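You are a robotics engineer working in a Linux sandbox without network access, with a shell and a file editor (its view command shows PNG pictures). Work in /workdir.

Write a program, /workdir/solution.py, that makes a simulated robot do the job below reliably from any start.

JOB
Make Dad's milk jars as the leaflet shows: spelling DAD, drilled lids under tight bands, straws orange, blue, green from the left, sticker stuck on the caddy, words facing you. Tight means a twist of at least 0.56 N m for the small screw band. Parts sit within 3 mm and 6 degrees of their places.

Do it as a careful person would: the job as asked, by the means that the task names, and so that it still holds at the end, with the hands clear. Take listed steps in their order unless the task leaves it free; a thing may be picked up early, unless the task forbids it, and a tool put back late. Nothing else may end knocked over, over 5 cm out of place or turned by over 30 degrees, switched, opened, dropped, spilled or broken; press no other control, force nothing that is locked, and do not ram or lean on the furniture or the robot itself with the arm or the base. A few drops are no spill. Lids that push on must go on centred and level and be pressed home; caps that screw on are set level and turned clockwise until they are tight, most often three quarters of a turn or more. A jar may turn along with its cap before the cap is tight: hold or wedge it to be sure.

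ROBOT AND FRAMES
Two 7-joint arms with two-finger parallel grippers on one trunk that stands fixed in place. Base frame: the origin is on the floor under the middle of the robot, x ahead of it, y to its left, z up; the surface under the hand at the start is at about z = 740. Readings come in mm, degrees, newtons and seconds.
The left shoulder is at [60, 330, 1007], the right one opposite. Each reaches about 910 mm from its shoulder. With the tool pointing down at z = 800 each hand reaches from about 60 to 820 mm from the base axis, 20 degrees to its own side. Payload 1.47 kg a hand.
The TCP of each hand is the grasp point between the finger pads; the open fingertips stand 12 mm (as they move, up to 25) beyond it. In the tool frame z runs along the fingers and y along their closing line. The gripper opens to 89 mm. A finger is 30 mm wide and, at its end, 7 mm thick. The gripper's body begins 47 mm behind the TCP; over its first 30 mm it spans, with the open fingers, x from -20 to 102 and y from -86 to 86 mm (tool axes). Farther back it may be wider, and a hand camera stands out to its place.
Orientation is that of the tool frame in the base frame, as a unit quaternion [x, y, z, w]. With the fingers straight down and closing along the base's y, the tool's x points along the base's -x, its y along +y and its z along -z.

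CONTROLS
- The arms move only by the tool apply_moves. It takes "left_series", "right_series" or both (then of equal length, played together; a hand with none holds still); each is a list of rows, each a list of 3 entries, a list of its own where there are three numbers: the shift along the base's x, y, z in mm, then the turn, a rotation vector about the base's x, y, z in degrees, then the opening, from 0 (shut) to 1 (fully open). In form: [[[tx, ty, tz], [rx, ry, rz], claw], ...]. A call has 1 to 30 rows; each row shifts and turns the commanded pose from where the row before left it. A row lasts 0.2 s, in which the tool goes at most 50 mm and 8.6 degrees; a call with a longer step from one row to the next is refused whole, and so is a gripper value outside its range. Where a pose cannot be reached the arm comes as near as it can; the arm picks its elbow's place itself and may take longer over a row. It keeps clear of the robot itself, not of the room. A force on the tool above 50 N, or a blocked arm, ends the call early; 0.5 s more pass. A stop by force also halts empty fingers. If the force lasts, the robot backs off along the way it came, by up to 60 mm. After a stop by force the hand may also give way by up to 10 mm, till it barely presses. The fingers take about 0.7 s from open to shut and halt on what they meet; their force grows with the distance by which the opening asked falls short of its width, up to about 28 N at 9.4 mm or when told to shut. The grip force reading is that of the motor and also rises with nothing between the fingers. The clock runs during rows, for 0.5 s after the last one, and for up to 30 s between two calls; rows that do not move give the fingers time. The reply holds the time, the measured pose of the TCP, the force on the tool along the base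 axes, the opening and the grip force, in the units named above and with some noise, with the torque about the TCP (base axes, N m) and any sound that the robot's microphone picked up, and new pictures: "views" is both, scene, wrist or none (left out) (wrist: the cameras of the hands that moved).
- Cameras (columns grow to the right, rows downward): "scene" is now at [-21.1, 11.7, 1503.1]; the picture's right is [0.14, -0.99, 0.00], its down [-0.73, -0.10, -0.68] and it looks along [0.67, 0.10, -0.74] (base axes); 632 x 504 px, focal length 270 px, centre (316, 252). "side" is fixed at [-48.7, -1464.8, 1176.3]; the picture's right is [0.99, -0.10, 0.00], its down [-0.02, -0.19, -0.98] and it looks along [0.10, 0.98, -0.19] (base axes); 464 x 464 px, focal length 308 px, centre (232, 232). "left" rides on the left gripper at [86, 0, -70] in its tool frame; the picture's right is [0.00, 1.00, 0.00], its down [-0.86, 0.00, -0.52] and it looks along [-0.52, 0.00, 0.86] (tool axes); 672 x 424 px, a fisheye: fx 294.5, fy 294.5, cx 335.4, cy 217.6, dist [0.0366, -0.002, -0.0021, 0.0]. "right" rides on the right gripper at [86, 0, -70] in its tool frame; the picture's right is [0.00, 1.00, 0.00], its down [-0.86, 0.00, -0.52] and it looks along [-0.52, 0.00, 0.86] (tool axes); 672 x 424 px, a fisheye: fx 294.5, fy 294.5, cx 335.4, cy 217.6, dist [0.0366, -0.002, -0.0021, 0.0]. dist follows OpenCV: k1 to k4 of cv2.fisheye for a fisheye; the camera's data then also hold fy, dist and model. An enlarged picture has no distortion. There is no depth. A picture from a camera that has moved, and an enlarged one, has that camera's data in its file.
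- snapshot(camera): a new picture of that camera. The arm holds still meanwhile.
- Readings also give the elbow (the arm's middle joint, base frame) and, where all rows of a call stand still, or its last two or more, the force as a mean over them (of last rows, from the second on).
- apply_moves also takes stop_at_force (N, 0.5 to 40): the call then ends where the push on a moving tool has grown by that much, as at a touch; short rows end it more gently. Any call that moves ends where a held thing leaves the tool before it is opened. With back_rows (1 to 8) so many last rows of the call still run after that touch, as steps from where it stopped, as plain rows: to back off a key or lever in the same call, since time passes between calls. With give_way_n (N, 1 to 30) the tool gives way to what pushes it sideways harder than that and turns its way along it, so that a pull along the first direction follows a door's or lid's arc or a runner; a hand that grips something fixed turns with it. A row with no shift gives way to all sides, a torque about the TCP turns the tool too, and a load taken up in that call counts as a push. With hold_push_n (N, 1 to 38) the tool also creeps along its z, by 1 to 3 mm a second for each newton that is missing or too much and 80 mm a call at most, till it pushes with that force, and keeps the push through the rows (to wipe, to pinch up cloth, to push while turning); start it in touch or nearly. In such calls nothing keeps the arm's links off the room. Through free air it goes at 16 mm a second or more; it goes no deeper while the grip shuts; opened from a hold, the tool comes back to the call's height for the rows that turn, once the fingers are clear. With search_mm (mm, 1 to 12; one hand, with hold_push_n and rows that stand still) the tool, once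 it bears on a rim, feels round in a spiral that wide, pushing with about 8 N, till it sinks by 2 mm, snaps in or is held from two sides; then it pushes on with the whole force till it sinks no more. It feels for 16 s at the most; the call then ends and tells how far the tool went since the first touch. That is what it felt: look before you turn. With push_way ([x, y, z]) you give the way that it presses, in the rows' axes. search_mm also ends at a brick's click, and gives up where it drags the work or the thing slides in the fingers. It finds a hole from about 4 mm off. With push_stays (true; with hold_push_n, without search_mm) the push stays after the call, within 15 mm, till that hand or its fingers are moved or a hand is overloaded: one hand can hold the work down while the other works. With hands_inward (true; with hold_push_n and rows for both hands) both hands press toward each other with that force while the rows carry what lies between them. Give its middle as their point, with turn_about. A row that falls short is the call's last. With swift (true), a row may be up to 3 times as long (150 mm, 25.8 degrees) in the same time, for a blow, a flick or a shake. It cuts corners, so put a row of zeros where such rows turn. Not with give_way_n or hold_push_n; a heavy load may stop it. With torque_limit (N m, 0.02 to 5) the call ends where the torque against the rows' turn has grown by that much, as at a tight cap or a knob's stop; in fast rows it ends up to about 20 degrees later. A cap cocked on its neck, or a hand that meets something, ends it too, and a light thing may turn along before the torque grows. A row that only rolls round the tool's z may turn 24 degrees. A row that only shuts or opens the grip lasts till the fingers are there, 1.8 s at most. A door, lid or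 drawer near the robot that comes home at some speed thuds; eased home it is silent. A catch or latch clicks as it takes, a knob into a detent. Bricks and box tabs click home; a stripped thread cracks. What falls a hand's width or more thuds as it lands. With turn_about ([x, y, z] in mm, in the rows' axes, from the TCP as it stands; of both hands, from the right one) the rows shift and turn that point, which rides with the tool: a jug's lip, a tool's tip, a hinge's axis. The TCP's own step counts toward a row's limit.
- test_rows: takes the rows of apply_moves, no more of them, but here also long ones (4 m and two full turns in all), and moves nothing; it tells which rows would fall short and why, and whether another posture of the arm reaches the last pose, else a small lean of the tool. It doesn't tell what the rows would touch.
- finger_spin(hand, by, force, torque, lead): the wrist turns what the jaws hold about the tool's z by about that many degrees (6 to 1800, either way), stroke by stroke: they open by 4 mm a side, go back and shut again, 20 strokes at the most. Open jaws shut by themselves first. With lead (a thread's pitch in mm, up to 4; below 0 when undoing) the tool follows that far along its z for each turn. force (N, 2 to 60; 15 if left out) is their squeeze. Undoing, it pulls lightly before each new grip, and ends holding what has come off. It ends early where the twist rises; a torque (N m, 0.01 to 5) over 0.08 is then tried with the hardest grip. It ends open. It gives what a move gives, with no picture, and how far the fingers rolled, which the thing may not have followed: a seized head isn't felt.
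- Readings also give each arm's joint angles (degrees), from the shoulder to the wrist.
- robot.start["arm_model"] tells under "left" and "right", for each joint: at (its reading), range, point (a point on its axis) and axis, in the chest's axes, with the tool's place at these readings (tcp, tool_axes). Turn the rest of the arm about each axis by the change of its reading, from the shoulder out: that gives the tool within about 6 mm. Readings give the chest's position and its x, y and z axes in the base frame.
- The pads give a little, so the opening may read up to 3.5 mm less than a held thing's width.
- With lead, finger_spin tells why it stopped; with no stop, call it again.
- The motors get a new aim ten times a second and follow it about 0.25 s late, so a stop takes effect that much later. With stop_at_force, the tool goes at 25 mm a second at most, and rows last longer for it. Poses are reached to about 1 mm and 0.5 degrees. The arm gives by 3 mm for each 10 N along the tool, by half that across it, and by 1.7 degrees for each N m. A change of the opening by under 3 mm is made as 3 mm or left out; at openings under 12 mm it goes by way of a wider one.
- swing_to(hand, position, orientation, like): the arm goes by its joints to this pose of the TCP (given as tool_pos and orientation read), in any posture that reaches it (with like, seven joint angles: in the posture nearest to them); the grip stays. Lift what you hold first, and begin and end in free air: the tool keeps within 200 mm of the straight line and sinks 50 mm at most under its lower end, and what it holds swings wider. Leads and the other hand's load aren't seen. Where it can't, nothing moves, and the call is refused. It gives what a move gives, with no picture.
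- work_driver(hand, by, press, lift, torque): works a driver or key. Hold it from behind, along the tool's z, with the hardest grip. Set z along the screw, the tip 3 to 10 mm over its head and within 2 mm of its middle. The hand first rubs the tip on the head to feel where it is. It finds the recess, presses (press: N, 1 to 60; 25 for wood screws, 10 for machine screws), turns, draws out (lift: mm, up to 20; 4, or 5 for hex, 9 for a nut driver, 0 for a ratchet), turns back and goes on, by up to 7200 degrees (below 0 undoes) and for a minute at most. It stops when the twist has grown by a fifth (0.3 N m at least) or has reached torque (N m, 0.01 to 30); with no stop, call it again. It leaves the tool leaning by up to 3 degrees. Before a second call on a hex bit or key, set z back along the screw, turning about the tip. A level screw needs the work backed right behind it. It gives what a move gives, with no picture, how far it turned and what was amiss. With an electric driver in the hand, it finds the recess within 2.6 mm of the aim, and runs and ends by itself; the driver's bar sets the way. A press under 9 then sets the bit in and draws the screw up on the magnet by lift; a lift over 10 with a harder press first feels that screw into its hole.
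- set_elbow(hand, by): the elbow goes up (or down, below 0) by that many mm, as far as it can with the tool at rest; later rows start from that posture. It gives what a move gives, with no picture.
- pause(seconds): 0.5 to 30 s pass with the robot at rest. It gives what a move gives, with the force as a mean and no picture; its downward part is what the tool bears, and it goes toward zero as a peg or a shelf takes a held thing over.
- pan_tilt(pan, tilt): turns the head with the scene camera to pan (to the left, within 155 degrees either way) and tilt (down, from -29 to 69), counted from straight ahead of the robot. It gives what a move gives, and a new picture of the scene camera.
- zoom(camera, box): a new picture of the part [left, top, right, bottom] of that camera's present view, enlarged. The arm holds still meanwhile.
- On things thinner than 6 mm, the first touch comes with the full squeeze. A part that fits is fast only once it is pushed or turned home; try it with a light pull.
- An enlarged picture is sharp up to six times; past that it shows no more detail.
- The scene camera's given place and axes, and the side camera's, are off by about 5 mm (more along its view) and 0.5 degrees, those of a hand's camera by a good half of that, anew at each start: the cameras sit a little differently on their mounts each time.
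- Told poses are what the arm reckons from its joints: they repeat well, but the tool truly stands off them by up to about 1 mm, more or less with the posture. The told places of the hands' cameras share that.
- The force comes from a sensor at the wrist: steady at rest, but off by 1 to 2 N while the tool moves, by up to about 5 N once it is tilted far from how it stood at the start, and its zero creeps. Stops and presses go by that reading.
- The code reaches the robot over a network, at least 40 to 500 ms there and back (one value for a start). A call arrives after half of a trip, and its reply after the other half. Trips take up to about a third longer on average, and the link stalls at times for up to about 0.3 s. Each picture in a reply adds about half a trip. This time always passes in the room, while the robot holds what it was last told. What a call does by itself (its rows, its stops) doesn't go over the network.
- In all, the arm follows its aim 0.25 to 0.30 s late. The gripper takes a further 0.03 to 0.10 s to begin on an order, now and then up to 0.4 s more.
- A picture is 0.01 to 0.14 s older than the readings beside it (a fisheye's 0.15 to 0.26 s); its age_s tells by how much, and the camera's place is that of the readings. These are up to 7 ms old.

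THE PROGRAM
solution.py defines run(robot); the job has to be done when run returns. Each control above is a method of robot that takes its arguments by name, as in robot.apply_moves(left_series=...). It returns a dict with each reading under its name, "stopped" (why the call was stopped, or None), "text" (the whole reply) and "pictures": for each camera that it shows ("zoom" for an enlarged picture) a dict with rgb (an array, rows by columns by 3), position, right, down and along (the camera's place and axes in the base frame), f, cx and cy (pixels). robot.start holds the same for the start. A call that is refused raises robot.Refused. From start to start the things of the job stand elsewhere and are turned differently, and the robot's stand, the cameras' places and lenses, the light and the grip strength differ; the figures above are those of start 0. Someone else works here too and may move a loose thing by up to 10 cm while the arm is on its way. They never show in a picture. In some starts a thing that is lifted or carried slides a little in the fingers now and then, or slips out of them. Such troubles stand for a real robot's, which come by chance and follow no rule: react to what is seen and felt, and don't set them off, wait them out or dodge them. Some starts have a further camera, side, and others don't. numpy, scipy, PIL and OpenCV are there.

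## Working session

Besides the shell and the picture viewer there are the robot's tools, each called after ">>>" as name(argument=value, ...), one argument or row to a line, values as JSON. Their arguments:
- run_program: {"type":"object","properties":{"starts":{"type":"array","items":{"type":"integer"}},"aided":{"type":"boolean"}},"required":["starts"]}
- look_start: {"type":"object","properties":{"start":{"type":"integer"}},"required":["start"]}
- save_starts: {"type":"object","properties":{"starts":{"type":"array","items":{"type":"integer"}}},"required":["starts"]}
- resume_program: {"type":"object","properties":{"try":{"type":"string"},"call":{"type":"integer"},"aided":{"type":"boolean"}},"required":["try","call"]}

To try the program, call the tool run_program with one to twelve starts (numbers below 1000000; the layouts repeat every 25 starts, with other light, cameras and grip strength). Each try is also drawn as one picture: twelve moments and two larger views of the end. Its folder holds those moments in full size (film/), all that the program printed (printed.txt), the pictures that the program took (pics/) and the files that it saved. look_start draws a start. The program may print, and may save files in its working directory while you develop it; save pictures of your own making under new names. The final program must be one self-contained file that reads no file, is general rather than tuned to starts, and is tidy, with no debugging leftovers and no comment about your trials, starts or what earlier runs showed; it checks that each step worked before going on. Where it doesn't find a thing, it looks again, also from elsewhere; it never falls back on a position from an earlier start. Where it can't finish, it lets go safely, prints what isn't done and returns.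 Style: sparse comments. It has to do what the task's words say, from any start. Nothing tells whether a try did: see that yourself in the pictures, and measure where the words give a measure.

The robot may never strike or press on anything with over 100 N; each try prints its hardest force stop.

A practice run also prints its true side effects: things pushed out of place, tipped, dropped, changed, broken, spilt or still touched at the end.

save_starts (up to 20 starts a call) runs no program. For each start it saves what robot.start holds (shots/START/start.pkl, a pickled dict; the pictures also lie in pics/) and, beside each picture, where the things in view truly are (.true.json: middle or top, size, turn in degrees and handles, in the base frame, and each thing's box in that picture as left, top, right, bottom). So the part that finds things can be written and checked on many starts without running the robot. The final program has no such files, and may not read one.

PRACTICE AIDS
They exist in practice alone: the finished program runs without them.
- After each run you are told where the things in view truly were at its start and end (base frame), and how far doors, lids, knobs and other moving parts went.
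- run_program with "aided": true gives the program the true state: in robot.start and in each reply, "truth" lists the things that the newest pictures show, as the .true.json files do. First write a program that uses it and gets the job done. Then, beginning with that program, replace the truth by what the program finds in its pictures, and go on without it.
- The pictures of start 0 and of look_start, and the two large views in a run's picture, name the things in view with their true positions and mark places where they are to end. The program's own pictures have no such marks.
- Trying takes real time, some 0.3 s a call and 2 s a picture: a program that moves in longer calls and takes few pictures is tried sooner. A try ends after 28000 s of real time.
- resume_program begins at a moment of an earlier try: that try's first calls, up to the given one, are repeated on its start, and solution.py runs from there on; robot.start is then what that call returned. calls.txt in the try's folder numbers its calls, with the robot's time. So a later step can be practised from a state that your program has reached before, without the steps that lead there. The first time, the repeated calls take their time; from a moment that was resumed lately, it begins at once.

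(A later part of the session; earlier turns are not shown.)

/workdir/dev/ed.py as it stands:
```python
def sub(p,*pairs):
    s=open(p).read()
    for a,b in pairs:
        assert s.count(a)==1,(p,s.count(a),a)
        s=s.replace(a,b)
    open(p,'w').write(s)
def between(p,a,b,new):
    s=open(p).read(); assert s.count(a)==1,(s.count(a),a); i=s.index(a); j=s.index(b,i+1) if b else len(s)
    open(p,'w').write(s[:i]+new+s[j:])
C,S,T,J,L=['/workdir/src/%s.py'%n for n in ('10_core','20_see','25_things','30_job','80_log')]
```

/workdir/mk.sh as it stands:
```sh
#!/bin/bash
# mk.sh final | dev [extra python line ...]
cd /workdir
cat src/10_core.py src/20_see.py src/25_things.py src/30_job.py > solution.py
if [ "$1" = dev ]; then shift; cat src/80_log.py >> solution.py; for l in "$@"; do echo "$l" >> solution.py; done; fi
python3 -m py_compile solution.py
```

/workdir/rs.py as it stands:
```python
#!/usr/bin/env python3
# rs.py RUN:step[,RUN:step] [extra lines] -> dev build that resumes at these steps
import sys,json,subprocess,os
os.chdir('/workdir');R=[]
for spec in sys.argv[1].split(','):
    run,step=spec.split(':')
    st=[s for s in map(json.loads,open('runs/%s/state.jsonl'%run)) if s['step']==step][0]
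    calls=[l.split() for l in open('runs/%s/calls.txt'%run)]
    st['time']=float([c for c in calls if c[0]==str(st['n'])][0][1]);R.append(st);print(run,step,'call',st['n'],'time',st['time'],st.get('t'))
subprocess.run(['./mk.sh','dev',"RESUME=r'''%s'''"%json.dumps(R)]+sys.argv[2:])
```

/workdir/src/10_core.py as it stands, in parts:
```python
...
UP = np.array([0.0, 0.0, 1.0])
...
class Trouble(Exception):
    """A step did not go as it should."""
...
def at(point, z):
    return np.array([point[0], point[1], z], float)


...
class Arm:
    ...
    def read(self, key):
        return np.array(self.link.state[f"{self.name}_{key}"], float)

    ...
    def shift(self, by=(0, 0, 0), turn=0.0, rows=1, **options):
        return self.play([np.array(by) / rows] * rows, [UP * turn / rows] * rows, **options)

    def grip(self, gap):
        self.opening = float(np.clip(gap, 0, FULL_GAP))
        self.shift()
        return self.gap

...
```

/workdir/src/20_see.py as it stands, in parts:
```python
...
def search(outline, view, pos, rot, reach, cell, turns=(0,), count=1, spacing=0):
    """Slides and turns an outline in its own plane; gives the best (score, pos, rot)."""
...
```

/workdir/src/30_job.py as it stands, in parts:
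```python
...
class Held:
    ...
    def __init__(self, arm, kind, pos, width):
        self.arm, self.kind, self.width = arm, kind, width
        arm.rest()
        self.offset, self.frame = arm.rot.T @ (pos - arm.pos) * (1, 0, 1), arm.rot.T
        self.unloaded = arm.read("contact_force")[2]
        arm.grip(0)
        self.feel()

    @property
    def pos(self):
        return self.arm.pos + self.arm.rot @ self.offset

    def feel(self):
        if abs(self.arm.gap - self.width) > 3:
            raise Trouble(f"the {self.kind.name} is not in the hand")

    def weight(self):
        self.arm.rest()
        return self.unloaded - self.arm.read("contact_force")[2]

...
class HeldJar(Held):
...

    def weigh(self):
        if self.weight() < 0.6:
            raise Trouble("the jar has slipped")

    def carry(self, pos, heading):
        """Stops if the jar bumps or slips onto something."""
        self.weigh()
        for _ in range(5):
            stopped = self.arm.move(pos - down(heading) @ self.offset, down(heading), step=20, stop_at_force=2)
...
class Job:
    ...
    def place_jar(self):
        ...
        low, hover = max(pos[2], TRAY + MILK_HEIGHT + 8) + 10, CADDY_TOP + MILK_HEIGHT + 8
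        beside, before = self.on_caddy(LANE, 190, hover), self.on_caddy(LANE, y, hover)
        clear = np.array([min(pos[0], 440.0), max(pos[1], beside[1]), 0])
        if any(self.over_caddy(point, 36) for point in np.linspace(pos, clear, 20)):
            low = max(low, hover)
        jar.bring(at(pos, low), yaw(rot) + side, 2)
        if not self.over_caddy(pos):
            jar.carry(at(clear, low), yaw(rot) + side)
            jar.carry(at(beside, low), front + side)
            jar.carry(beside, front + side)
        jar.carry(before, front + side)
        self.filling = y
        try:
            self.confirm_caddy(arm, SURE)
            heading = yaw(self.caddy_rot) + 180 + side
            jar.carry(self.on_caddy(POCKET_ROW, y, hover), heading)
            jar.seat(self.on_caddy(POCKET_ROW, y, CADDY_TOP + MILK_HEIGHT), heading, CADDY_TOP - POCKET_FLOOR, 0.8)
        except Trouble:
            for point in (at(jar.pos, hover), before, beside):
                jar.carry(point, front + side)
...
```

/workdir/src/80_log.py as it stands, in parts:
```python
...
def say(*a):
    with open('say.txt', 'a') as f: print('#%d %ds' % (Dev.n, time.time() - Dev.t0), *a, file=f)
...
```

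```bash
cd /workdir/runs/057_start226 && grep -n "lay_sticker" moves.txt | tail -42 | cut -c1-230; grep "sticker" say.txt | tail -22 | cut -c1-220
```

```text
70:#70 111.0 lay_sticker.peel_sticker apply_moves l n14 d[-116.8  371.1   90. ] r[25.33 23.24 35.07] g0.0  -> [449.7, 200.9, 950.0] F [-0.1, 0.0, 0.2] T [0.0, -0.03, 0.0] g 0.0 j [ 26 -10  -8 131  -1  59 -10] 
71:#71 115.5 lay_sticker apply_moves r n19 d[-178.83  253.7     3.85] r[ 0.15 -0.04  0.03] g0.0  -> [362.2, 1.0, 839.5] F [0.2, 0.0, 0.0] T [0.0, 0.01, 0.02] g 0.4 j [ 65  44  18 128  84 -79  79] 
72:#72 116.8 lay_sticker apply_moves r n3 d[  0.   0. -35.] r[0. 0. 0.] g0.0  -> [362.4, 0.8, 804.5] F [0.3, -0.2, -0.4] T [0.01, -0.03, 0.05] g 0.4 j [ 66  50  16 126  82 -80  84] 
73:#73 119.2 lay_sticker apply_moves l n8 d[ -23.43 -205.34  -50.  ] r[-0.   -0.   30.13] g88.8  -> [426.0, -5.9, 900.1] F [0.1, 0.0, -0.1] T [0.0, 0.01, -0.01] g 88.7 j [ 36   9   6 117  -1  54  43] 
74:#74 120.3 lay_sticker.confirm_caddy.confirm.see pause l  {'seconds': 0.5} -> [426.2, -5.4, 900.2] F [0.0, 0.1, 0.1] T [-0.01, 0.0, -0.01] g 88.7 j [ 36   9   6 117  -1  54  43] 
75:#75 120.3 lay_sticker.confirm_caddy.confirm.see zoom l  {'camera': 'left'}
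76:#76 121.7 lay_sticker pause l  {'seconds': 0.5} -> [426.2, -5.4, 900.2] F [0.1, 0.1, 0.0] T [-0.02, 0.01, -0.01] g 88.7 j [ 36   9   6 117  -1  54  43] 
77:#77 121.7 lay_sticker.see zoom l  {'camera': 'left'}
78:#78 122.9 lay_sticker apply_moves r n1 d[ 2.2   1.35 -8.23] r[-2.68 -0.    1.82] g0.0  -> [363.8, 1.7, 796.6] F [0.3, -0.4, -0.2] T [0.01, 0.0, 0.07] g 0.4 j [ 66  52  16 126  81 -80  82] 
79:#79 124.0 lay_sticker pause r  {'seconds': 0.5} -> [363.6, 1.7, 796.7] F [0.4, -0.3, -0.1] T [0.01, 0.01, 0.06] g 0.4 j [ 66  52  16 126  81 -80  82] 
80:#80 124.9 lay_sticker apply_moves r n1 d[ 1.    0.35 -0.23] r[0. 0. 0.] g0.0  -> [364.8, 2.9, 796.6] F [0.4, -0.1, 0.0] T [0.01, 0.02, 0.03] g 0.4 j [ 66  52  16 126  81 -80  82] 
81:#81 126.0 lay_sticker pause r  {'seconds': 0.5} -> [365.0, 2.7, 795.9] F [0.4, 0.0, -0.3] T [-0.01, 0.0, 0.01] g 0.4 j [ 66  52  16 126  81 -80  82] 
82:#82 126.8 lay_sticker apply_moves r n1 d[-0.4  -0.65  0.57] r[0. 0. 0.] g0.0  -> [365.0, 1.8, 797.0] F [0.6, -0.2, -0.1] T [0.01, 0.02, 0.03] g 0.4 j [ 66  52  16 126  81 -80  82] 
83:#83 128.0 lay_sticker pause r  {'seconds': 0.5} -> [364.9, 1.8, 796.8] F [0.6, -0.2, -0.3] T [0.01, 0.0, 0.03] g 0.4 j [ 66  52  16 126  81 -80  82] 
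84:#84 128.8 lay_sticker apply_moves r n1 d[-0.3   0.25 -0.33] r[0. 0. 0.] g0.0  -> [364.9, 1.8, 796.9] F [0.5, -0.2, -0.3] T [0.01, -0.01, 0.05] g 0.4 j [ 66  52  16 126  81 -80  82] 
85:#85 129.9 lay_sticker pause r  {'seconds': 0.5} -> [364.9, 1.8, 796.8] F [0.5, -0.2, -0.3] T [0.01, -0.01, 0.04] g 0.4 j [ 66  52  16 126  81 -80  82] 
86:#86 129.9 lay_sticker.see zoom l  {'camera': 'left'}
87:#87 131.1 lay_sticker apply_moves r n1 d[-0.07  0.18  0.54] r[0.01 0.   0.03] g0.0  -> [363.7, 3.1, 796.6] F [0.8, 0.1, 0.0] T [-0.01, 0.05, -0.01] g 0.4 j [ 66  52  16 126  81 -80  82] 
88:#88 132.2 lay_sticker pause r  {'seconds': 0.5} -> [363.8, 3.0, 796.7] F [0.6, 0.3, -0.1] T [-0.02, 0.03, -0.04] g 0.4 j [ 66  52  16 126  81 -80  82] 
89:#89 133.1 lay_sticker apply_moves r n1 d[ 1.03 -1.02  0.64] r[0. 0. 0.] g0.0  -> [365.2, 1.7, 798.0] F [0.3, -0.1, -0.3] T [0.0, -0.01, 0.02] g 0.4 j [ 66  52  16 126  81 -80  82] 
90:#90 134.2 lay_sticker pause r  {'seconds': 0.5} -> [365.0, 1.6, 797.7] F [0.4, -0.1, -0.2] T [0.0, 0.0, 0.02] g 0.4 j [ 66  52  16 126  81 -80  82] 
91:#91 135.2 lay_sticker apply_moves r n1 d[-0.17  0.38 -0.36] r[0. 0. 0.] g0.0  -> [365.1, 1.6, 796.8] F [0.6, -0.1, -0.3] T [0.0, 0.0, 0.02] g 0.4 j [ 66  52  16 126  81 -80  82] 
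92:#92 136.3 lay_sticker pause r  {'seconds': 0.5} -> [365.1, 1.8, 796.9] F [0.5, -0.3, -0.4] T [0.01, -0.03, 0.05] g 0.4 j [ 66  52  16 126  81 -80  82] 
93:#93 136.3 lay_sticker.see zoom l  {'camera': 'left'}
94:#94 137.5 lay_sticker apply_moves r n1 d[ 0.    0.   -3.35] r[0. 0. 0.] g0.0  -> [365.0, 1.7, 793.8] F [0.6, -0.5, -0.1] T [0.02, 0.02, 0.08] g 0.4 j [ 66  52  15 126  80 -80  82] 
95:#95 138.6 lay_sticker pause r  {'seconds': 0.5} -> [365.0, 1.7, 793.9] F [0.5, -0.5, -0.1] T [0.02, 0.02, 0.08] g 0.4 j [ 66  52  16 126  80 -80  82] 
96:#96 140.7 lay_sticker apply_moves l n7 d[-29.98   5.68 -46.72] r[ 1.4  31.85 -4.76] g39.0  -> [395.6, 0.9, 853.3] F [0.1, 0.0, 0.0] T [0.0, 0.0, 0.0] g 38.8 j [33 29  4 98 14 81 27] 
97:#97 141.6 lay_sticker apply_moves l n1 d[-14.79   1.16 -23.75] r[ 0. -0.  0.] g39.0  -> [381.4, 1.3, 830.2] F [-0.1, 0.1, 0.4] T [-0.04, -0.05, 0.01] g 38.8 j [ 33  29   5 102  15  77  27] 
98:#98 142.7 lay_sticker pause l  {'seconds': 0.5} -> [381.3, 1.8, 829.6] F [-0.1, 0.2, 0.2] T [-0.04, -0.02, 0.02] g 38.8 j [ 33  28   5 102  15  77  27] 
99:#99 145.1 lay_sticker apply_moves l n9 d[-11.49   0.55 -18.53] r[0. 0. 0.] g39.0 {'stop_at_force': 3} -> [369.1, 2.0, 811.1] F [0.0, 0.2, 0.0] T [-0.04, 0.0, 0.02] g 38.8 j [ 34  29   5 105  15  74  26] 
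100:#100 148.6 lay_sticker apply_moves l n17 d[ 4.65 -0.36 -2.91] r[0. 0. 0.] g39.0 {'stop_at_force': 1} -> [373.5, 2.4, 808.8] F [-0.9, 0.0, 0.7] T [0.02, -0.05, 0.0] g 38.8 j [ 34  30   5 104  15  74  26] stopped in row 14 (left
101:#101 149.9 lay_sticker apply_moves l n3 d[-1.01  0.08  0.64] r[0. 0. 0.] g39.0  -> [372.5, 2.4, 809.9] F [-0.2, -0.1, 0.1] T [0.01, -0.04, -0.01] g 38.8 j [ 34  29   5 105  15  74  26] 
102:#102 151.5 lay_sticker apply_moves r n2 d[0. 0. 2.] r[0. 0. 0.] g6.0  -> [365.2, 2.1, 796.1] F [0.7, -0.6, 0.5] T [0.01, 0.01, 0.07] g 6.1 j [ 66  52  16 126  81 -80  82] 
103:#103 152.8 lay_sticker apply_moves r n3 d[0. 0. 0.] r[0. 0. 0.] g6.0  -> [365.2, 2.1, 796.1] F [0.8, -0.5, 0.5] T [0.01, 0.0, 0.07] g 6.1 j [ 66  52  16 126  81 -80  82] 
104:#104 156.5 lay_sticker apply_moves r n15 d[-13.89   0.92   5.58] r[0. 0. 0.] g6.0  -> [351.8, 3.1, 801.5] F [0.6, 0.0, -0.1] T [0.01, 0.02, 0.01] g 6.1 j [ 70  51  14 126  84 -78  82] 
105:#105 157.7 lay_sticker apply_moves r n3 d[-6. -0.  0.] r[0. 0. 0.] g6.0  -> [345.2, 3.5, 801.2] F [0.8, 0.1, -0.1] T [-0.01, 0.03, -0.01] g 6.1 j [ 71  51  14 127  84 -79  83] 
106:#106 158.8 lay_sticker apply_moves l n2 d[-5.07  0.4   3.18] r[0. 0. 0.] g39.0  -> [367.0, 2.7, 813.0] F [-0.2, 0.2, 0.0] T [-0.03, -0.03, 0.01] g 38.8 j [ 34  28   5 106  16  73  26] 
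107:#107 159.9 lay_sticker apply_moves l n2 d[10.57 -0.83 16.96] r[0. 0. 0.] g39.0  -> [378.2, 2.6, 830.0] F [-0.2, 0.0, 0.0] T [0.0, -0.03, -0.01] g 38.8 j [ 33  28   5 103  15  77  27] 
108:#108 161.9 lay_sticker apply_moves l n7 d[ 78.42  52.82 100.42] r[ -1.28 -31.69   4.41] g39.0  -> [456.0, 55.0, 930.2] F [-0.2, 0.0, -0.4] T [0.0, -0.03, -0.01] g 38.8 j [ 34   5   0 118   0  58  35] 
109:#109 162.8 lay_sticker apply_moves r n1 d[ 0.  0. 30.] r[0. 0. 0.] g6.0  -> [345.1, 2.8, 831.3] F [0.4, 0.0, -0.2] T [0.0, -0.01, 0.01] g 6.1 j [ 70  45  15 129  86 -78  79] 
110:#110 165.0 lay_sticker apply_moves r n7 d[  91.39 -137.76   93.52] r[0. 0. 0.] g6.0  -> [437.2, -134.4, 925.3] F [0.3, 0.1, -0.1] T [-0.01, 0.0, 0.0] g 6.1 j [ 55  16   6 156  68 -67  78] 
111:#111 168.8 lay_sticker swing_to r  {'hand': 'right', 'position': [300.0, -500.0, 1000.0]} -> [299.9, -500.6, 1000.2] F [-0.4, 0.2, -0.5] T [-0.04, -0.07, 0.0] g 6.1 j [-36 -36   0 144   0  73  54] 
#47 88s lay_sticker.peel_sticker.examine.see sticker 0.86 [ 571.04 -259.12  786.25] yaw -90.0 tilt 0.0 true [570.0, -260.0] yaw -90 tilt 0 z [786.0, 787.0]
#52 96s lay_sticker.peel_sticker.confirm.see sticker 0.51 [ 571.15 -259.15  785.75] yaw -90.0 tilt 0.0 true [570.0, -260.0] yaw -90 tilt 0 z [786.0, 787.0]
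#57 112s    lay_sticker.peel_sticker left [571.2, -175.4, 774.9] F [0.4, -0.3, 0.4] T [0.01, 0.02, -0.01] gap 0.0 stopped in row 8 (left hand): the force on the tool changed by as much
#58 132s    lay_sticker.peel_sticker left [570.7, -175.1, 774.8] F [-2.2, 1.5, 20.3] T [0.03, 0.09, -0.03] gap 0.0 
#59 134s lay_sticker.peel_sticker.confirm.see sticker 0.52 [ 571.19 -259.16  785.64] yaw -90.0 tilt 0.0 true [570.0, -260.0] yaw -90 tilt 0 z [786.0, 787.0]
#62 166s    lay_sticker.peel_sticker right [540.6, -253.0, 796.7] F [0.4, -0.1, 0.0] T [0.0, 0.03, 0.01] gap 23.6 
#75 278s lay_sticker.confirm_caddy.confirm.see caddy 0.85 [426.43  -5.15 774.37] yaw 0.0 tilt 0.0 true [427.0, -6.0] yaw -90 tilt 0 z [740.0, 774.0]
#77 281s lay_sticker.see sticker 0.72 [391.68  -6.89 792.56] yaw -91.8 tilt 20.3 true [391.0, -8.0] yaw -91 tilt 22 z [784.0, 800.0]
#86 293s lay_sticker.see sticker 0.74 [394.4   -5.36 784.7 ] yaw -90.0 tilt 22.0 true [394.0, -6.0] yaw -89 tilt 22 z [777.0, 793.0]
#93 302s lay_sticker.see sticker 0.74 [394.47  -5.36 784.65] yaw -90.0 tilt 22.2 true [395.0, -6.0] yaw -89 tilt 22 z [777.0, 793.0]
#99 315s    lay_sticker left [369.1, 2.0, 811.1] F [0.0, 0.2, 0.0] T [-0.04, 0.0, 0.02] gap 38.8 
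#100 321s    lay_sticker left [373.5, 2.4, 808.8] F [-0.9, 0.0, 0.7] T [0.02, -0.05, 0.0] gap 38.8 stopped in row 14 (left hand): the force on the tool changed by as muc
#111 342s ===== pressing the sticker on time 168.8
#114 347s    press_sticker left [392.0, -5.7, 799.2] F [-0.3, 0.2, 0.9] T [0.0, -0.04, 0.0] gap 0.0 stopped in row 6 (left hand): the force on the tool changed by as much
#115 351s    press_sticker left [391.7, -5.7, 798.9] F [-5.5, 6.0, 27.5] T [0.13, 0.16, -0.03] gap 0.0 
#119 357s    press_sticker left [393.3, 22.3, 799.3] F [-0.2, 0.2, 0.5] T [-0.03, -0.03, -0.01] gap 0.0 stopped in row 6 (left hand): the force on the tool changed by as much
#120 362s    press_sticker left [393.0, 22.4, 798.8] F [-4.6, 4.6, 26.1] T [0.05, 0.17, 0.04] gap 0.0 
#124 368s    press_sticker left [392.7, -33.3, 799.1] F [-0.4, 0.1, 0.5] T [0.0, -0.05, 0.0] gap 0.0 stopped in row 6 (left hand): the force on the tool changed by as much
#125 373s    press_sticker left [392.5, -33.2, 798.6] F [-6.4, 7.1, 31.2] T [0.19, 0.15, -0.01] gap 0.0 
#130 380s press_sticker.confirm_caddy.confirm.see caddy 0.88 [426.15  -5.35 774.16] yaw 0.0 tilt 0.0 true [427.0, -6.0] yaw -90 tilt 0 z [740.0, 774.0]
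#131 382s press_sticker.see sticker 0.83 [396.36  -5.73 774.13] yaw -90.7 tilt 0.0 true [396.0, -7.0] yaw -91 tilt 0 z [774.0, 775.0]
#794 2497s END ['the sticker is stuck 4 mm off its place'] []
```

```bash
cd /workdir && cat dev/stk.py; python3 - <<'E'
import glob,re,numpy as np
for d in sorted(glob.glob('runs/0[45]*')):
    try: say=open(d+'/say.txt').read(); mv=open(d+'/moves.txt').read().split('\n')
    except: continue
    m=re.findall(r'lay_sticker\.see sticker (\S+) \[\s*(\S+)\s+(\S+)\s+(\S+?)\s*\] yaw (\S+) tilt (\S+)',say)
    e=re.findall(r'press_sticker\.see sticker (\S+) \[\s*(\S+)\s+(\S+)\s+(\S+?)\s*\] yaw (\S+)',say)
    c=re.findall(r'lay_sticker\.confirm_caddy\.confirm\.see caddy (\S+) \[\s*(\S+)\s+(\S+)\s+(\S+?)\s*\]',say)
    c2=re.findall(r'press_sticker\.confirm_caddy\.confirm\.see caddy (\S+) \[\s*(\S+)\s+(\S+)\s+(\S+?)\s*\]',say)
    st=[i for i,l in enumerate(mv) if 'lay_sticker apply' in l and "'stop_at_force': 1}" in l]
    if not(m and e and st and c): continue
    i=st[-1]
    P=lambda l:np.array(eval(re.search(r'-> (\[.*?\])',l)[1]));F=lambda l:np.array(eval(re.search(r' F (\[.*?\])',l)[1]))
    row=re.search(r'stopped in row (\d+)',mv[i])
    m=np.array(m[-1],float);e=np.array(e[-1],float);c=np.array(c[-1],float);c2=np.array(c2[-1],float)
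    pre=m[1]+18*np.cos(np.radians(m[5]))-18
    r0=[l for l in mv[:i] if 'lay_sticker pause r' in l][-1]
    print(d[5:],'pre %.1f end %.1f shift %.1f'%(pre-c[1]+34,e[1]-c2[1]+34,e[1]-pre),'tilt',m[5],'row',row and row[1],'adv %.1f'%(P(mv[i])[0]-P(mv[i-1])[0]),'F',F(mv[i])-F(mv[i-1]),'R',np.round(P(mv[i+2])-P(r0),1),np.round(F(mv[i+2])-F(r0),1),'Lx-edge %.1f'%(P(mv[i+1])[0]-pre), 'z %.1f'%(P(mv[i+1])[2]))
E
```

```text
import re,sys,glob,numpy as np
for r in sorted(glob.glob('/workdir/runs/%s_*'%sys.argv[1])):
    L=open(r+'/say.txt').read().split('\n')
    o=[]
    for l in L:
        m=re.search(r'ST (\S+) (\S+) (\S+) (\S+) yaw (\S+) tilt (\S+)',l)
        if m: o.append('%s %.1f/%s/%.0f'%(m[1],float(m[3])-410,m[5],float(m[6])))
    g=lambda k:[re.search(r'\[\s*(\S+)\s+(\S+).*?\] yaw (\S+) .*true \[(.*?), (.*?)\] yaw (\S+)',l).groups() for l in L if re.search(r'press_sticker\S*see '+k,l) and 'true' in l]
    if g('sticker'):
        c,s=np.array(g('caddy')[-1],float),np.array(g('sticker')[-1],float)
        a=np.radians(c[2]);d=s[:2]-c[:2]+34*np.array([np.cos(a),np.sin(a)])
        o.append('=> %.1f %.1f %.1f | true %d %d %d'%(*d,s[2]+90-c[2],s[3]-c[3]+34,s[4]-c[4],s[5]-c[5]))
    print(r[-3:],'  '.join(o))
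046_start102 pre 0.7 end 0.8 shift 0.0 tilt 22.7 row 14 adv 3.8 F [-0.3  0.   0.3] R [0. 0. 2.] [ 0.2 -0.1 -0.1] Lx-edge -20.5 z 808.5
046_start107 pre 0.4 end 0.4 shift -0.1 tilt 22.5 row 12 adv 3.7 F [-0.2  0.1  0. ] R [-0.3 -0.1  2.1] [-0.2  0.   0.2] Lx-edge -21.0 z 809.6
046_start113 pre 0.1 end 1.1 shift 1.0 tilt 22.6 row None adv 4.8 F [ 0.   0.  -0.2] R [0.3 0.  2.5] [0.2 0.5 1.2] Lx-edge -19.3 z 808.8
046_start34 pre 0.2 end 1.4 shift 0.9 tilt 22.6 row 10 adv 2.6 F [-0.4  0.2  0.5] R [0.9 0.  2.9] [ 0.2  0.2 -0.1] Lx-edge -21.5 z 810.1
046_start37 pre 0.8 end 0.3 shift -0.4 tilt 22.6 row 13 adv 3.2 F [-0.4  0.2  0.2] R [0.5 0.  2.3] [0.3 0.1 0.1] Lx-edge -21.5 z 810.6
046_start50 pre 0.4 end 0.9 shift 0.5 tilt 22.1 row 11 adv 2.6 F [-0.5  0.1  0.1] R [0.1 0.2 2.2] [0.  0.2 0. ] Lx-edge -22.3 z 809.8
046_start51 pre 0.2 end 0.2 shift -0.3 tilt 21.9 row 10 adv 1.8 F [ 0.1 -0.2  0.1] R [ 0.4 -0.1  2. ] [ 0.   0.2 -0.4] Lx-edge -22.4 z 809.5
046_start54 pre 1.0 end 1.4 shift 0.6 tilt 22.0 row 8 adv 1.0 F [-0.7 -0.3  0.4] R [-0.1 -0.4  1.9] [ 0.4 -0.3 -0.2] Lx-edge -23.2 z 811.2
046_start55 pre 0.4 end 1.2 shift 0.8 tilt 22.2 row 9 adv 1.5 F [-0.4  0.   0.2] R [0.1 0.  1.4] [-0.4 -0.3 -0.2] Lx-edge -22.7 z 810.1
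046_start58 pre 0.4 end -0.5 shift -0.6 tilt 22.1 row 14 adv 3.3 F [-0.7  0.1  0. ] R [ 0.1 -0.1  1.7] [ 0.   0.  -0.3] Lx-edge -21.2 z 809.6
046_start64 pre 0.4 end 1.1 shift 0.5 tilt 22.5 row 11 adv 1.7 F [-0.4  0.3  0.3] R [-0.1  0.   2. ] [-0.4 -0.1  0.2] Lx-edge -22.3 z 808.7
046_start65 pre 1.1 end 2.6 shift 1.1 tilt 22.5 row 12 adv 3.2 F [-0.2 -0.1  0.7] R [0.2 0.  2.2] [ 0.2  0.2 -0.3] Lx-edge -21.5 z 809.4
047_start119 pre 0.2 end 1.7 shift 1.7 tilt 21.7 row 15 adv 3.2 F [-0.3  0.   0.2] R [1.3 0.9 1.9] [0.6 0.2 0.8] Lx-edge -20.5 z 808.2
047_start123 pre 0.4 end -0.3 shift -0.7 tilt 22.7 row 14 adv 3.5 F [-0.4 -0.1  0.1] R [0.2 0.  1.6] [ 0.1  0.  -0.2] Lx-edge -20.5 z 811.2
047_start124 pre 0.2 end 1.3 shift 0.9 tilt 22.6 row 14 adv 3.6 F [-0.2  0.2 -0.1] R [0.4 0.  2.5] [0.7 0.2 1.4] Lx-edge -20.5 z 808.7
047_start128 pre 0.4 end 0.6 shift 0.2 tilt 22.8 row 14 adv 4.0 F [-0.2 -0.2  0.1] R [0.1 0.  2.2] [ 0.4  0.  -0.1] Lx-edge -20.6 z 809.5
047_start135 pre 0.4 end 0.2 shift -0.1 tilt 22.6 row 13 adv 3.1 F [-0.5  0.   0.2] R [ 0.8 -0.1  1.9] [0.5 0.1 0.4] Lx-edge -21.6 z 809.5
047_start136 pre 1.0 end 2.4 shift 1.3 tilt 22.9 row 14 adv 2.8 F [-0.2  0.3  0.3] R [ 0.3 -0.3  2.1] [ 0.2  0.2 -0.3] Lx-edge -21.2 z 810.3
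047_start141 pre 0.5 end 0.7 shift 0.3 tilt 22.4 row 12 adv 3.4 F [-0.5 -0.3  0.5] R [0.2 0.  1.6] [ 0.  -0.3  0.6] Lx-edge -21.8 z 808.5
047_start145 pre 0.7 end -0.5 shift -1.7 tilt 22.2 row 12 adv 2.4 F [-0.2 -0.1 -0.1] R [0.5 0.  2.3] [-0.2 -0.2  0. ] Lx-edge -21.8 z 810.5
047_start67 pre 0.8 end 0.6 shift -0.5 tilt 22.7 row 13 adv 3.2 F [-0.6  0.   0. ] R [-0.1  0.   2.1] [-0.1  0.2 -0.1] Lx-edge -20.7 z 809.4
047_start72 pre 0.6 end -0.2 shift -0.8 tilt 22.4 row 16 adv 4.1 F [-0.4  0.   0.2] R [ 0.6 -1.1  2.2] [1.  0.2 1.6] Lx-edge -20.5 z 809.7
050_start119 pre 1.0 end -0.0 shift -1.0 tilt 22.1 row 13 adv 2.9 F [-0.5  0.   0. ] R [0.1 0.1 1. ] [0.2 0.1 0.8] Lx-edge -21.3 z 810.5
050_start123 pre 0.1 end -0.3 shift -0.8 tilt 22.4 row 11 adv 2.5 F [-0.8  0.2  0.2] R [0.1 0.4 2.3] [0.4 0.1 0. ] Lx-edge -21.6 z 809.3
050_start124 pre 0.8 end 0.8 shift 0.1 tilt 22.7 row None adv 4.6 F [-0.7 -0.4  0.4] R [ 0.2 -0.1  1.6] [1.  0.2 1.7] Lx-edge -19.6 z 808.7
050_start128 pre 1.0 end 1.7 shift 0.7 tilt 22.9 row 15 adv 3.5 F [-0.6  0.3  0.2] R [ 0.6 -0.1  2. ] [ 0.4 -0.1  0.3] Lx-edge -20.6 z 810.0
050_start131 pre 0.2 end -0.2 shift -0.4 tilt 22.6 row 15 adv 3.1 F [-0.3  0.1 -0.1] R [0. 0. 2.] [0.6 0.1 0.5] Lx-edge -20.2 z 808.3
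050_start67 pre -0.1 end 0.4 shift 0.5 tilt 22.7 row 13 adv 3.3 F [-0.7  0.   0. ] R [-1.1  0.1  0.9] [0.1 0.  0.4] Lx-edge -20.6 z 810.1
050_start68 pre 0.9 end 0.0 shift -0.8 tilt 22.5 row 15 adv 3.1 F [-0.4  0.2  0.2] R [-0.3 -0.2  1.5] [0. 0. 0.] Lx-edge -20.4 z 809.5
050_start72 pre 0.5 end 1.2 shift 0.5 tilt 22.9 row 14 adv 3.5 F [-0.9  0.1  0.2] R [-0.1  0.1  1.9] [-0.1 -0.1  0.1] Lx-edge -19.9 z 809.7
052_start123 pre 0.2 end -1.4 shift -2.0 tilt 22.3 row 12 adv 3.1 F [-0.3 -0.2  0.4] R [ 0.  -0.2  1.5] [-0.1  0.1  0. ] Lx-edge -22.0 z 810.2
052_start128 pre 0.9 end 1.7 shift 0.7 tilt 22.9 row 14 adv 3.2 F [-0.2  0.3  0. ] R [-0.2  0.1  2. ] [0.5 0.2 0.1] Lx-edge -20.8 z 809.4
052_start67 pre 0.4 end 0.2 shift -0.2 tilt 22.8 row 12 adv 2.6 F [-0.8 -0.1  0.1] R [ 0.  -0.2  2.1] [ 0.   0.  -0.1] Lx-edge -20.8 z 810.7
052_start72 pre 0.7 end 1.9 shift 0.9 tilt 22.6 row 15 adv 3.8 F [-0.5  0.2  0.4] R [ 0.6 -0.2  2.4] [ 0.1 -0.1 -0.5] Lx-edge -20.2 z 809.5
057_start224 pre 1.0 end 1.4 shift 0.2 tilt 22.7 row 11 adv 1.6 F [-0.6  0.3  0.4] R [ 0.4 -0.9  2.8] [-0.3 -0.1  0.1] Lx-edge -21.7 z 810.4
057_start225 pre 0.0 end -0.4 shift -0.7 tilt 22.7 row 14 adv 3.3 F [-0.3  0.3  0. ] R [0.3 0.  1.7] [-0.3  0.4  0.6] Lx-edge -20.9 z 810.3
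057_start226 pre 0.7 end 4.2 shift 3.2 tilt 22.2 row 14 adv 4.4 F [-0.9 -0.2  0.7] R [0.2 0.4 2.2] [ 0.2 -0.1  0.6] Lx-edge -20.6 z 809.9
057_start227 pre 1.2 end 2.2 shift 0.9 tilt 22.4 row 11 adv 2.3 F [-0.5 -0.2  0.4] R [0.3 0.6 2.3] [ 0.8  0.9 -1. ] Lx-edge -21.7 z 809.9
057_start229 pre 0.3 end 0.6 shift 0.5 tilt 22.2 row 17 adv 4.2 F [-0.3 -0.5  0.1] R [0.2 0.2 2. ] [ 0.   0.3 -0.9] Lx-edge -20.4 z 807.5
057_start232 pre 0.5 end -0.3 shift -0.7 tilt 22.7 row 14 adv 3.3 F [0.1 0.  0.2] R [ 0.3 -0.1  2.4] [ 0.  -0.4  0.3] Lx-edge -21.2 z 809.1
057_start233 pre 0.9 end 0.5 shift -0.3 tilt 22.5 row 10 adv 2.3 F [0.2 0.7 0.3] R [0.1 0.3 1.5] [0.2 0.1 0. ] Lx-edge -21.8 z 810.4
057_start236 pre 0.0 end 1.0 shift 0.8 tilt 22.2 row 10 adv 1.9 F [-0.3 -0.1  0.1] R [-0.1  0.2  2.2] [0.4 0.1 0.7] Lx-edge -21.3 z 810.2
057_start242 pre 0.6 end 1.4 shift 0.9 tilt 22.4 row 15 adv 4.1 F [-0.6  0.3 -0.1] R [-0.2  0.   2.1] [0.2 0.2 0.3] Lx-edge -20.3 z 809.6
057_start245 pre 0.1 end 0.1 shift 0.4 tilt 22.4 row 15 adv 4.1 F [-0.5  0.2  1. ] R [0.  0.1 1.6] [0.  0.  0.2] Lx-edge -20.8 z 809.7
057_start246 pre 0.7 end 1.2 shift 0.4 tilt 22.2 row 11 adv 2.4 F [-0.3  0.2  0.2] R [-0.1  0.   2.2] [-0.4  0.  -0.6] Lx-edge -22.0 z 809.6
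057_start247 pre 0.5 end -0.4 shift -0.9 tilt 22.1 row 12 adv 3.0 F [-0.9 -0.2  0.6] R [-0.2 -0.1  2.1] [ 0.1 -0.1  0.2] Lx-edge -21.4 z 810.0
```

```bash
cd /workdir && python3 - <<'E'
exec(open('/workdir/dev/ed.py').read())
sub(J,('''        self.unloaded = arm.read("contact_force")[2]
        arm.grip(0)
        self.feel()
''','''        self.unloaded = arm.read("contact_force")[2]
        self.first_gap = arm.grip(0)
        self.feel()
'''),('''    def weigh(self):
        if self.weight() < 0.6:
            raise Trouble("the jar has slipped")
''','''    def weigh(self):
        """A jar that has come down but is still gripped by its sides may stand on an edge, so it is lifted again."""
        if self.weight() < 0.6 and abs(self.arm.gap - self.first_gap) < 0.7:
            self.arm.shift(5 * UP, rows=3)
            self.offset[2] += 5
        if self.weight() < 0.6:
            raise Trouble("the jar has slipped")
'''),('''            jar.carry(at(beside, low), front + side)
''','''            jar.carry(at(beside, low), front + side)
            if arm.pos[2] > low + 20:
                raise Trouble("the jar has slid too far in the fingers")
'''))
E
grep -n "held jar" runs/057_start2{24,25,26,29}/say.txt | awk '{print $6,$7,$8,$9,$10}' | sort | uniq -c | sort -k1 -n | tail -20; ./rs.py "057_start227:jar 3" "UNTIL='lid 1'"
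```

```text
      2 [ 0.14 -0. 15.1 ]
      3 [ 0.12 0. 11.2 ]
      4 [ 0.12 0. 18.47] slide
      4 [ 0.14 -0. 11.1 ]
      6 [ 0.1 0. 11. ]
      6 [ 0.16 -0. 10.8 ]
      6 [ 0.16 -0. 11.6 ]
      6 [ 0.2 -0. 10.9] slide
      6 [ 0.27 -0. 12.1 ]
      6 [-0.02 -0. 11.9 ] slide
      6 [-0.07 0. 11. ] slide
      6 [-0.17 0. 11.1 ] slide
      6 [-0.25 0. 11.4 ] slide
      6 [-0.69 -0. 11. ] slide
057_start227 jar 3 call 278 time 413.1 413.0
```

>>> resume_program(
  try="057_start227",
  call=278,
  aided=true,
)

```text
start 227: the program ran to its end; ended at 592 s after 124 calls; force stops 0; side effects: none; picture: runs/058_start227/film.png
truly, at the start (base frame, mm): oak jar caddy middle [538.0, 27.0, 757.0], turned -147.0 degrees; small mason jar middle [587.0, 326.0, 793.0], turned -87.0 degrees; small drilled lid middle [651.0, -172.0, 759.0], turned -91.0 degrees; striped straw middle [753.0, 315.0, 825.0], turned -87.0 degrees; small mason jar middle [606.0, 234.0, 793.0], turned -87.0 degrees; small drilled lid middle [648.0, -264.0, 759.0], turned -91.0 degrees; striped straw middle [746.0, 435.0, 825.0], turned -87.0 degrees; small mason jar middle [607.0, 413.0, 793.0], turned -85.0 degrees; small drilled lid middle [646.0, -356.0, 759.0], turned -91.0 degrees; striped straw middle [749.0, 375.0, 825.0], turned -87.0 degrees; speech bubble sticker middle [558.0, -246.0, 786.0], turned -91.0 degrees; small screw band middle [738.0, -174.0, 753.0], turned -91.0 degrees; small screw band middle [733.0, -358.0, 753.0], turned -91.0 degrees; small screw band middle [735.0, -266.0, 753.0], turned -91.0 degrees; lid tray middle [643.0, -267.0, 763.0], turned -91.0 degrees; jar tray middle [647.0, 330.0, 760.0], turned -87.0 degrees
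truly, at the end (base frame, mm): oak jar caddy middle [427.0, -6.0, 757.0], turned -90.0 degrees; small mason jar middle [453.0, -80.0, 799.0], turned -90.0 degrees; small drilled lid middle [651.0, -172.0, 759.0], turned -91.0 degrees; striped straw middle [753.0, 315.0, 825.0], turned -87.0 degrees; small mason jar middle [453.0, -5.0, 799.0], turned -90.0 degrees; small drilled lid middle [648.0, -264.0, 759.0], turned -91.0 degrees; striped straw middle [746.0, 435.0, 825.0], turned -87.0 degrees; small mason jar middle [453.0, 67.0, 799.0], turned -91.0 degrees; small drilled lid middle [646.0, -356.0, 759.0], turned -91.0 degrees; striped straw middle [750.0, 375.0, 825.0], turned -87.0 degrees; speech bubble sticker middle [395.0, -6.0, 774.0], turned -90.0 degrees; small screw band middle [738.0, -174.0, 753.0], turned -91.0 degrees; small screw band middle [733.0, -358.0, 753.0], turned -91.0 degrees; small screw band middle [735.0, -266.0, 753.0], turned -91.0 degrees
jar 3: the jar has slid too far in the fingers
```

```bash
cd /workdir && cut -c1-200 runs/058_start227/say.txt | head -50
```

```text
#281 639s ===== jar 3 time 414.5
#285 650s survey jar 0.63(603,416) 0.62(461,-3) 0.59(460,-77)
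#289 657s place_jar.next_jar.examine_jar jar 0.71 [606.62 413.47 807.43] yaw 0.0 tilt 0.0 true [607.0, 413.0] yaw -85 tilt 0 z [746.0, 841.0]
#289 659s place_jar.next_jar.examine_jar read_label 0.69 D yaw -174.9
#292 666s place_jar.look_down.see jar 0.70 [607.73 413.96 807.82] yaw 0.0 tilt 0.0 true [607.0, 413.0] yaw -85 tilt 0 z [746.0, 841.0]
#295 670s place_jar.confirm.see jar 0.65 [607.81 414.44 807.35] yaw 0.0 tilt 0.0 true [607.0, 413.0] yaw -85 tilt 0 z [746.0, 841.0]
#296 674s    place_jar left [607.5, 414.1, 815.6] F [0.1, -0.1, 0.0] T [0.03, -0.01, 0.01] gap 68.8 
#301 695s    place_jar.carry left [474.6, 414.2, 834.1] F [-1.2, 0.3, 0.8] T [0.03, 0.05, -0.01] gap 55.6 stopped in row 10 (left hand): the force on the tool changed by as muc
#305 709s place_jar.carry held jar [-0.3   0.   21.29] slide [0.   0.   5.49] tilt 0.3 pos [475.07 413.53 816.51] true [477.0, 412.0] yaw -85 tilt 8 z [753.0, 854.0]
#306 712s    place_jar.carry left [440.0, 414.6, 845.4] F [0.3, -0.3, -2.3] T [0.07, 0.03, -0.01] gap 54.7 
#308 716s place_jar.carry held jar [-0.3   0.   21.29] slide [0. 0. 0.] tilt 0.3 pos [440.33 414.14 824.01] true [442.0, 413.0] yaw -85 tilt 8 z [760.0, 862.0]
#309 735s    place_jar.carry left [381.8, 183.8, 844.4] F [0.0, 0.0, -2.3] T [0.02, 0.0, 0.0] gap 54.7 
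#311 738s place_jar.carry held jar [-0.3   0.   21.29] slide [0. 0. 0.] tilt 0.3 pos [381.93 183.83 823.11] true [383.0, 182.0] yaw -90 tilt 8 z [760.0, 861.0]
#311 738s TROUBLE place_jar the jar has slid too far in the fingers
#314 746s    let_go.set_down left [382.7, 183.9, 824.3] F [0.0, -0.1, -2.2] T [0.03, -0.01, 0.0] gap 54.7 stopped in row 10 (left hand): the force on the tool changed by as muc
#321 757s survey caddy 0.61(430,-2) 0.49(796,401) 0.48(711,5) 0.48(714,65) 0.47(543,284) 0.47(362,-8)
#326 764s place_jar.next_jar.visit_caddy.measure_caddy.see caddy 0.70 [427.96  -5.02 775.82] yaw 0.3 tilt 0.0 true [427.0, -6.0] yaw -90 tilt 0 z [740.0, 774.0]
#329 767s place_jar.next_jar.visit_caddy.measure_caddy.see caddy 0.67 [428.25  -5.11 775.62] yaw 0.4 tilt 0.0 true [427.0, -6.0] yaw -90 tilt 0 z [740.0, 774.0]
#333 772s place_jar.next_jar.examine_jar jar 0.51 [389.94 183.47 801.42] yaw 0.0 tilt 0.0 true [390.0, 182.0] yaw -90 tilt 0 z [740.0, 835.0]
#336 777s place_jar.next_jar.examine_jar.look_down.see jar 0.66 [390.25 182.87 800.96] yaw 0.0 tilt 0.0 true [390.0, 182.0] yaw -90 tilt 0 z [740.0, 835.0]
#339 781s place_jar.next_jar.examine_jar.look_down.see jar 0.74 [390.85 182.77 801.38] yaw 0.0 tilt 0.0 true [390.0, 182.0] yaw -90 tilt 0 z [740.0, 835.0]
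#339 782s place_jar.next_jar.examine_jar read_label 0.59 D yaw -175.2
#343 793s place_jar.look_down.see jar 0.74 [391.96 181.95 801.29] yaw 0.0 tilt 0.0 true [390.0, 182.0] yaw -90 tilt 0 z [740.0, 835.0]
#346 797s place_jar.confirm.see jar 0.56 [391.58 181.39 801.18] yaw 0.0 tilt 0.0 true [390.0, 182.0] yaw -90 tilt 0 z [740.0, 835.0]
#347 801s    place_jar left [392.1, 182.4, 809.6] F [0.1, 0.0, 0.2] T [0.01, 0.0, 0.0] gap 69.7 
#352 811s    place_jar.carry left [392.2, 185.0, 833.2] F [0.2, 0.0, -2.4] T [0.01, 0.01, 0.0] gap 55.3 
#354 813s place_jar.carry held jar [ 0.41  0.   10.7 ] slide [0. 0. 0.] tilt 0.1 pos [391.6  184.36 822.7 ] true [391.0, 185.0] yaw -88 tilt 1 z [763.0, 859.0]
#355 815s    place_jar.carry left [381.3, 184.8, 834.2] F [0.1, 0.1, -2.1] T [0.0, 0.0, -0.01] gap 55.3 
#357 818s place_jar.carry held jar [ 0.41  0.   10.7 ] slide [0. 0. 0.] tilt 0.1 pos [381.79 184.34 822.9 ] true [381.0, 185.0] yaw -92 tilt 1 z [764.0, 859.0]
#358 821s    place_jar.carry left [380.7, 185.2, 852.3] F [0.3, 0.0, -2.4] T [0.01, 0.02, -0.01] gap 55.3 
#360 824s place_jar.carry held jar [ 0.41  0.   10.7 ] slide [0. 0. 0.] tilt 0.1 pos [380.57 184.95 841.2 ] true [380.0, 186.0] yaw -93 tilt 0 z [782.0, 877.0]
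#361 832s    place_jar.carry left [381.8, 68.8, 851.6] F [0.1, 0.2, -2.4] T [-0.02, -0.01, 0.0] gap 55.3 
#363 835s place_jar.carry held jar [ 0.41  0.   10.7 ] slide [0. 0. 0.] tilt 0.1 pos [381.79  68.57 841.1 ] true [381.0, 69.0] yaw -93 tilt 1 z [781.0, 877.0]
#364 837s place_jar.confirm_caddy.confirm.see caddy 0.59 [428.77  -5.91 774.85] yaw 0.2 tilt 0.0 true [427.0, -6.0] yaw -90 tilt 0 z [740.0, 774.0]
#365 843s    place_jar.carry left [454.8, 69.4, 851.8] F [0.1, 0.1, -2.3] T [-0.02, 0.0, -0.01] gap 55.3 
#367 845s place_jar.carry held jar [ 0.41  0.   10.7 ] slide [0. 0. 0.] tilt 0.1 pos [454.55  68.77 841.2 ] true [454.0, 69.0] yaw -93 tilt 1 z [781.0, 877.0]
#370 850s place_jar.seat held jar [ 0.41  0.   10.7 ] slide [0. 0. 0.] tilt 0.1 pos [454.76  67.77 841.3 ] true [454.0, 68.0] yaw -93 tilt 1 z [781.0, 877.0]
#378 866s    place_jar.seat.lower left [454.1, 67.8, 839.6] F [0.0, 0.0, -2.1] T [0.0, -0.01, -0.01] gap 55.3 stopped in row 10 (left hand): the force on the tool changed by as muc
#387 882s    place_jar.seat.lower left [453.1, 68.6, 839.4] F [0.5, -1.1, -2.0] T [-0.07, 0.02, 0.0] gap 54.7 stopped in row 10 (left hand): the force on the tool changed by as muc
#396 901s    place_jar.seat.lower left [454.2, 67.4, 822.4] F [0.1, -0.1, -2.2] T [0.03, 0.01, 0.01] gap 54.7 stopped in row 20 (left hand): the force on the tool changed by as muc
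#401 907s place_jar.jar_at.look_down.see jar 0.66 [455.14  67.43 812.91] yaw 0.0 tilt 0.0 true [453.0, 67.0] yaw -91 tilt 0 z [752.0, 847.0]
#402 909s END [] ['lid 1', 'lid 2', 'lid 3', 'band 1', 'tightening band 1', 'band 2', 'tightening band 2', 'band 3', 'tightening band 3', 'letting go of the caddy', 'the green straw', 'the blue straw'
```

```bash
cd /workdir && ./mk.sh final && python3 dev/lint.py; cp solution.py dev/solution_059.py; wc -l solution.py; grep -n "Dev\b\|say(" solution.py | head; df -h /workdir | tail -1
```

```text
unused local spot search
unused local score search
unused local around scan
unused local letter examine_jar
unused globals []
unknown attrs []
unread attrs []
uncalled []
long lines []
1441 solution.py
/dev/vda        252G  2.9G   79G   4% /
```

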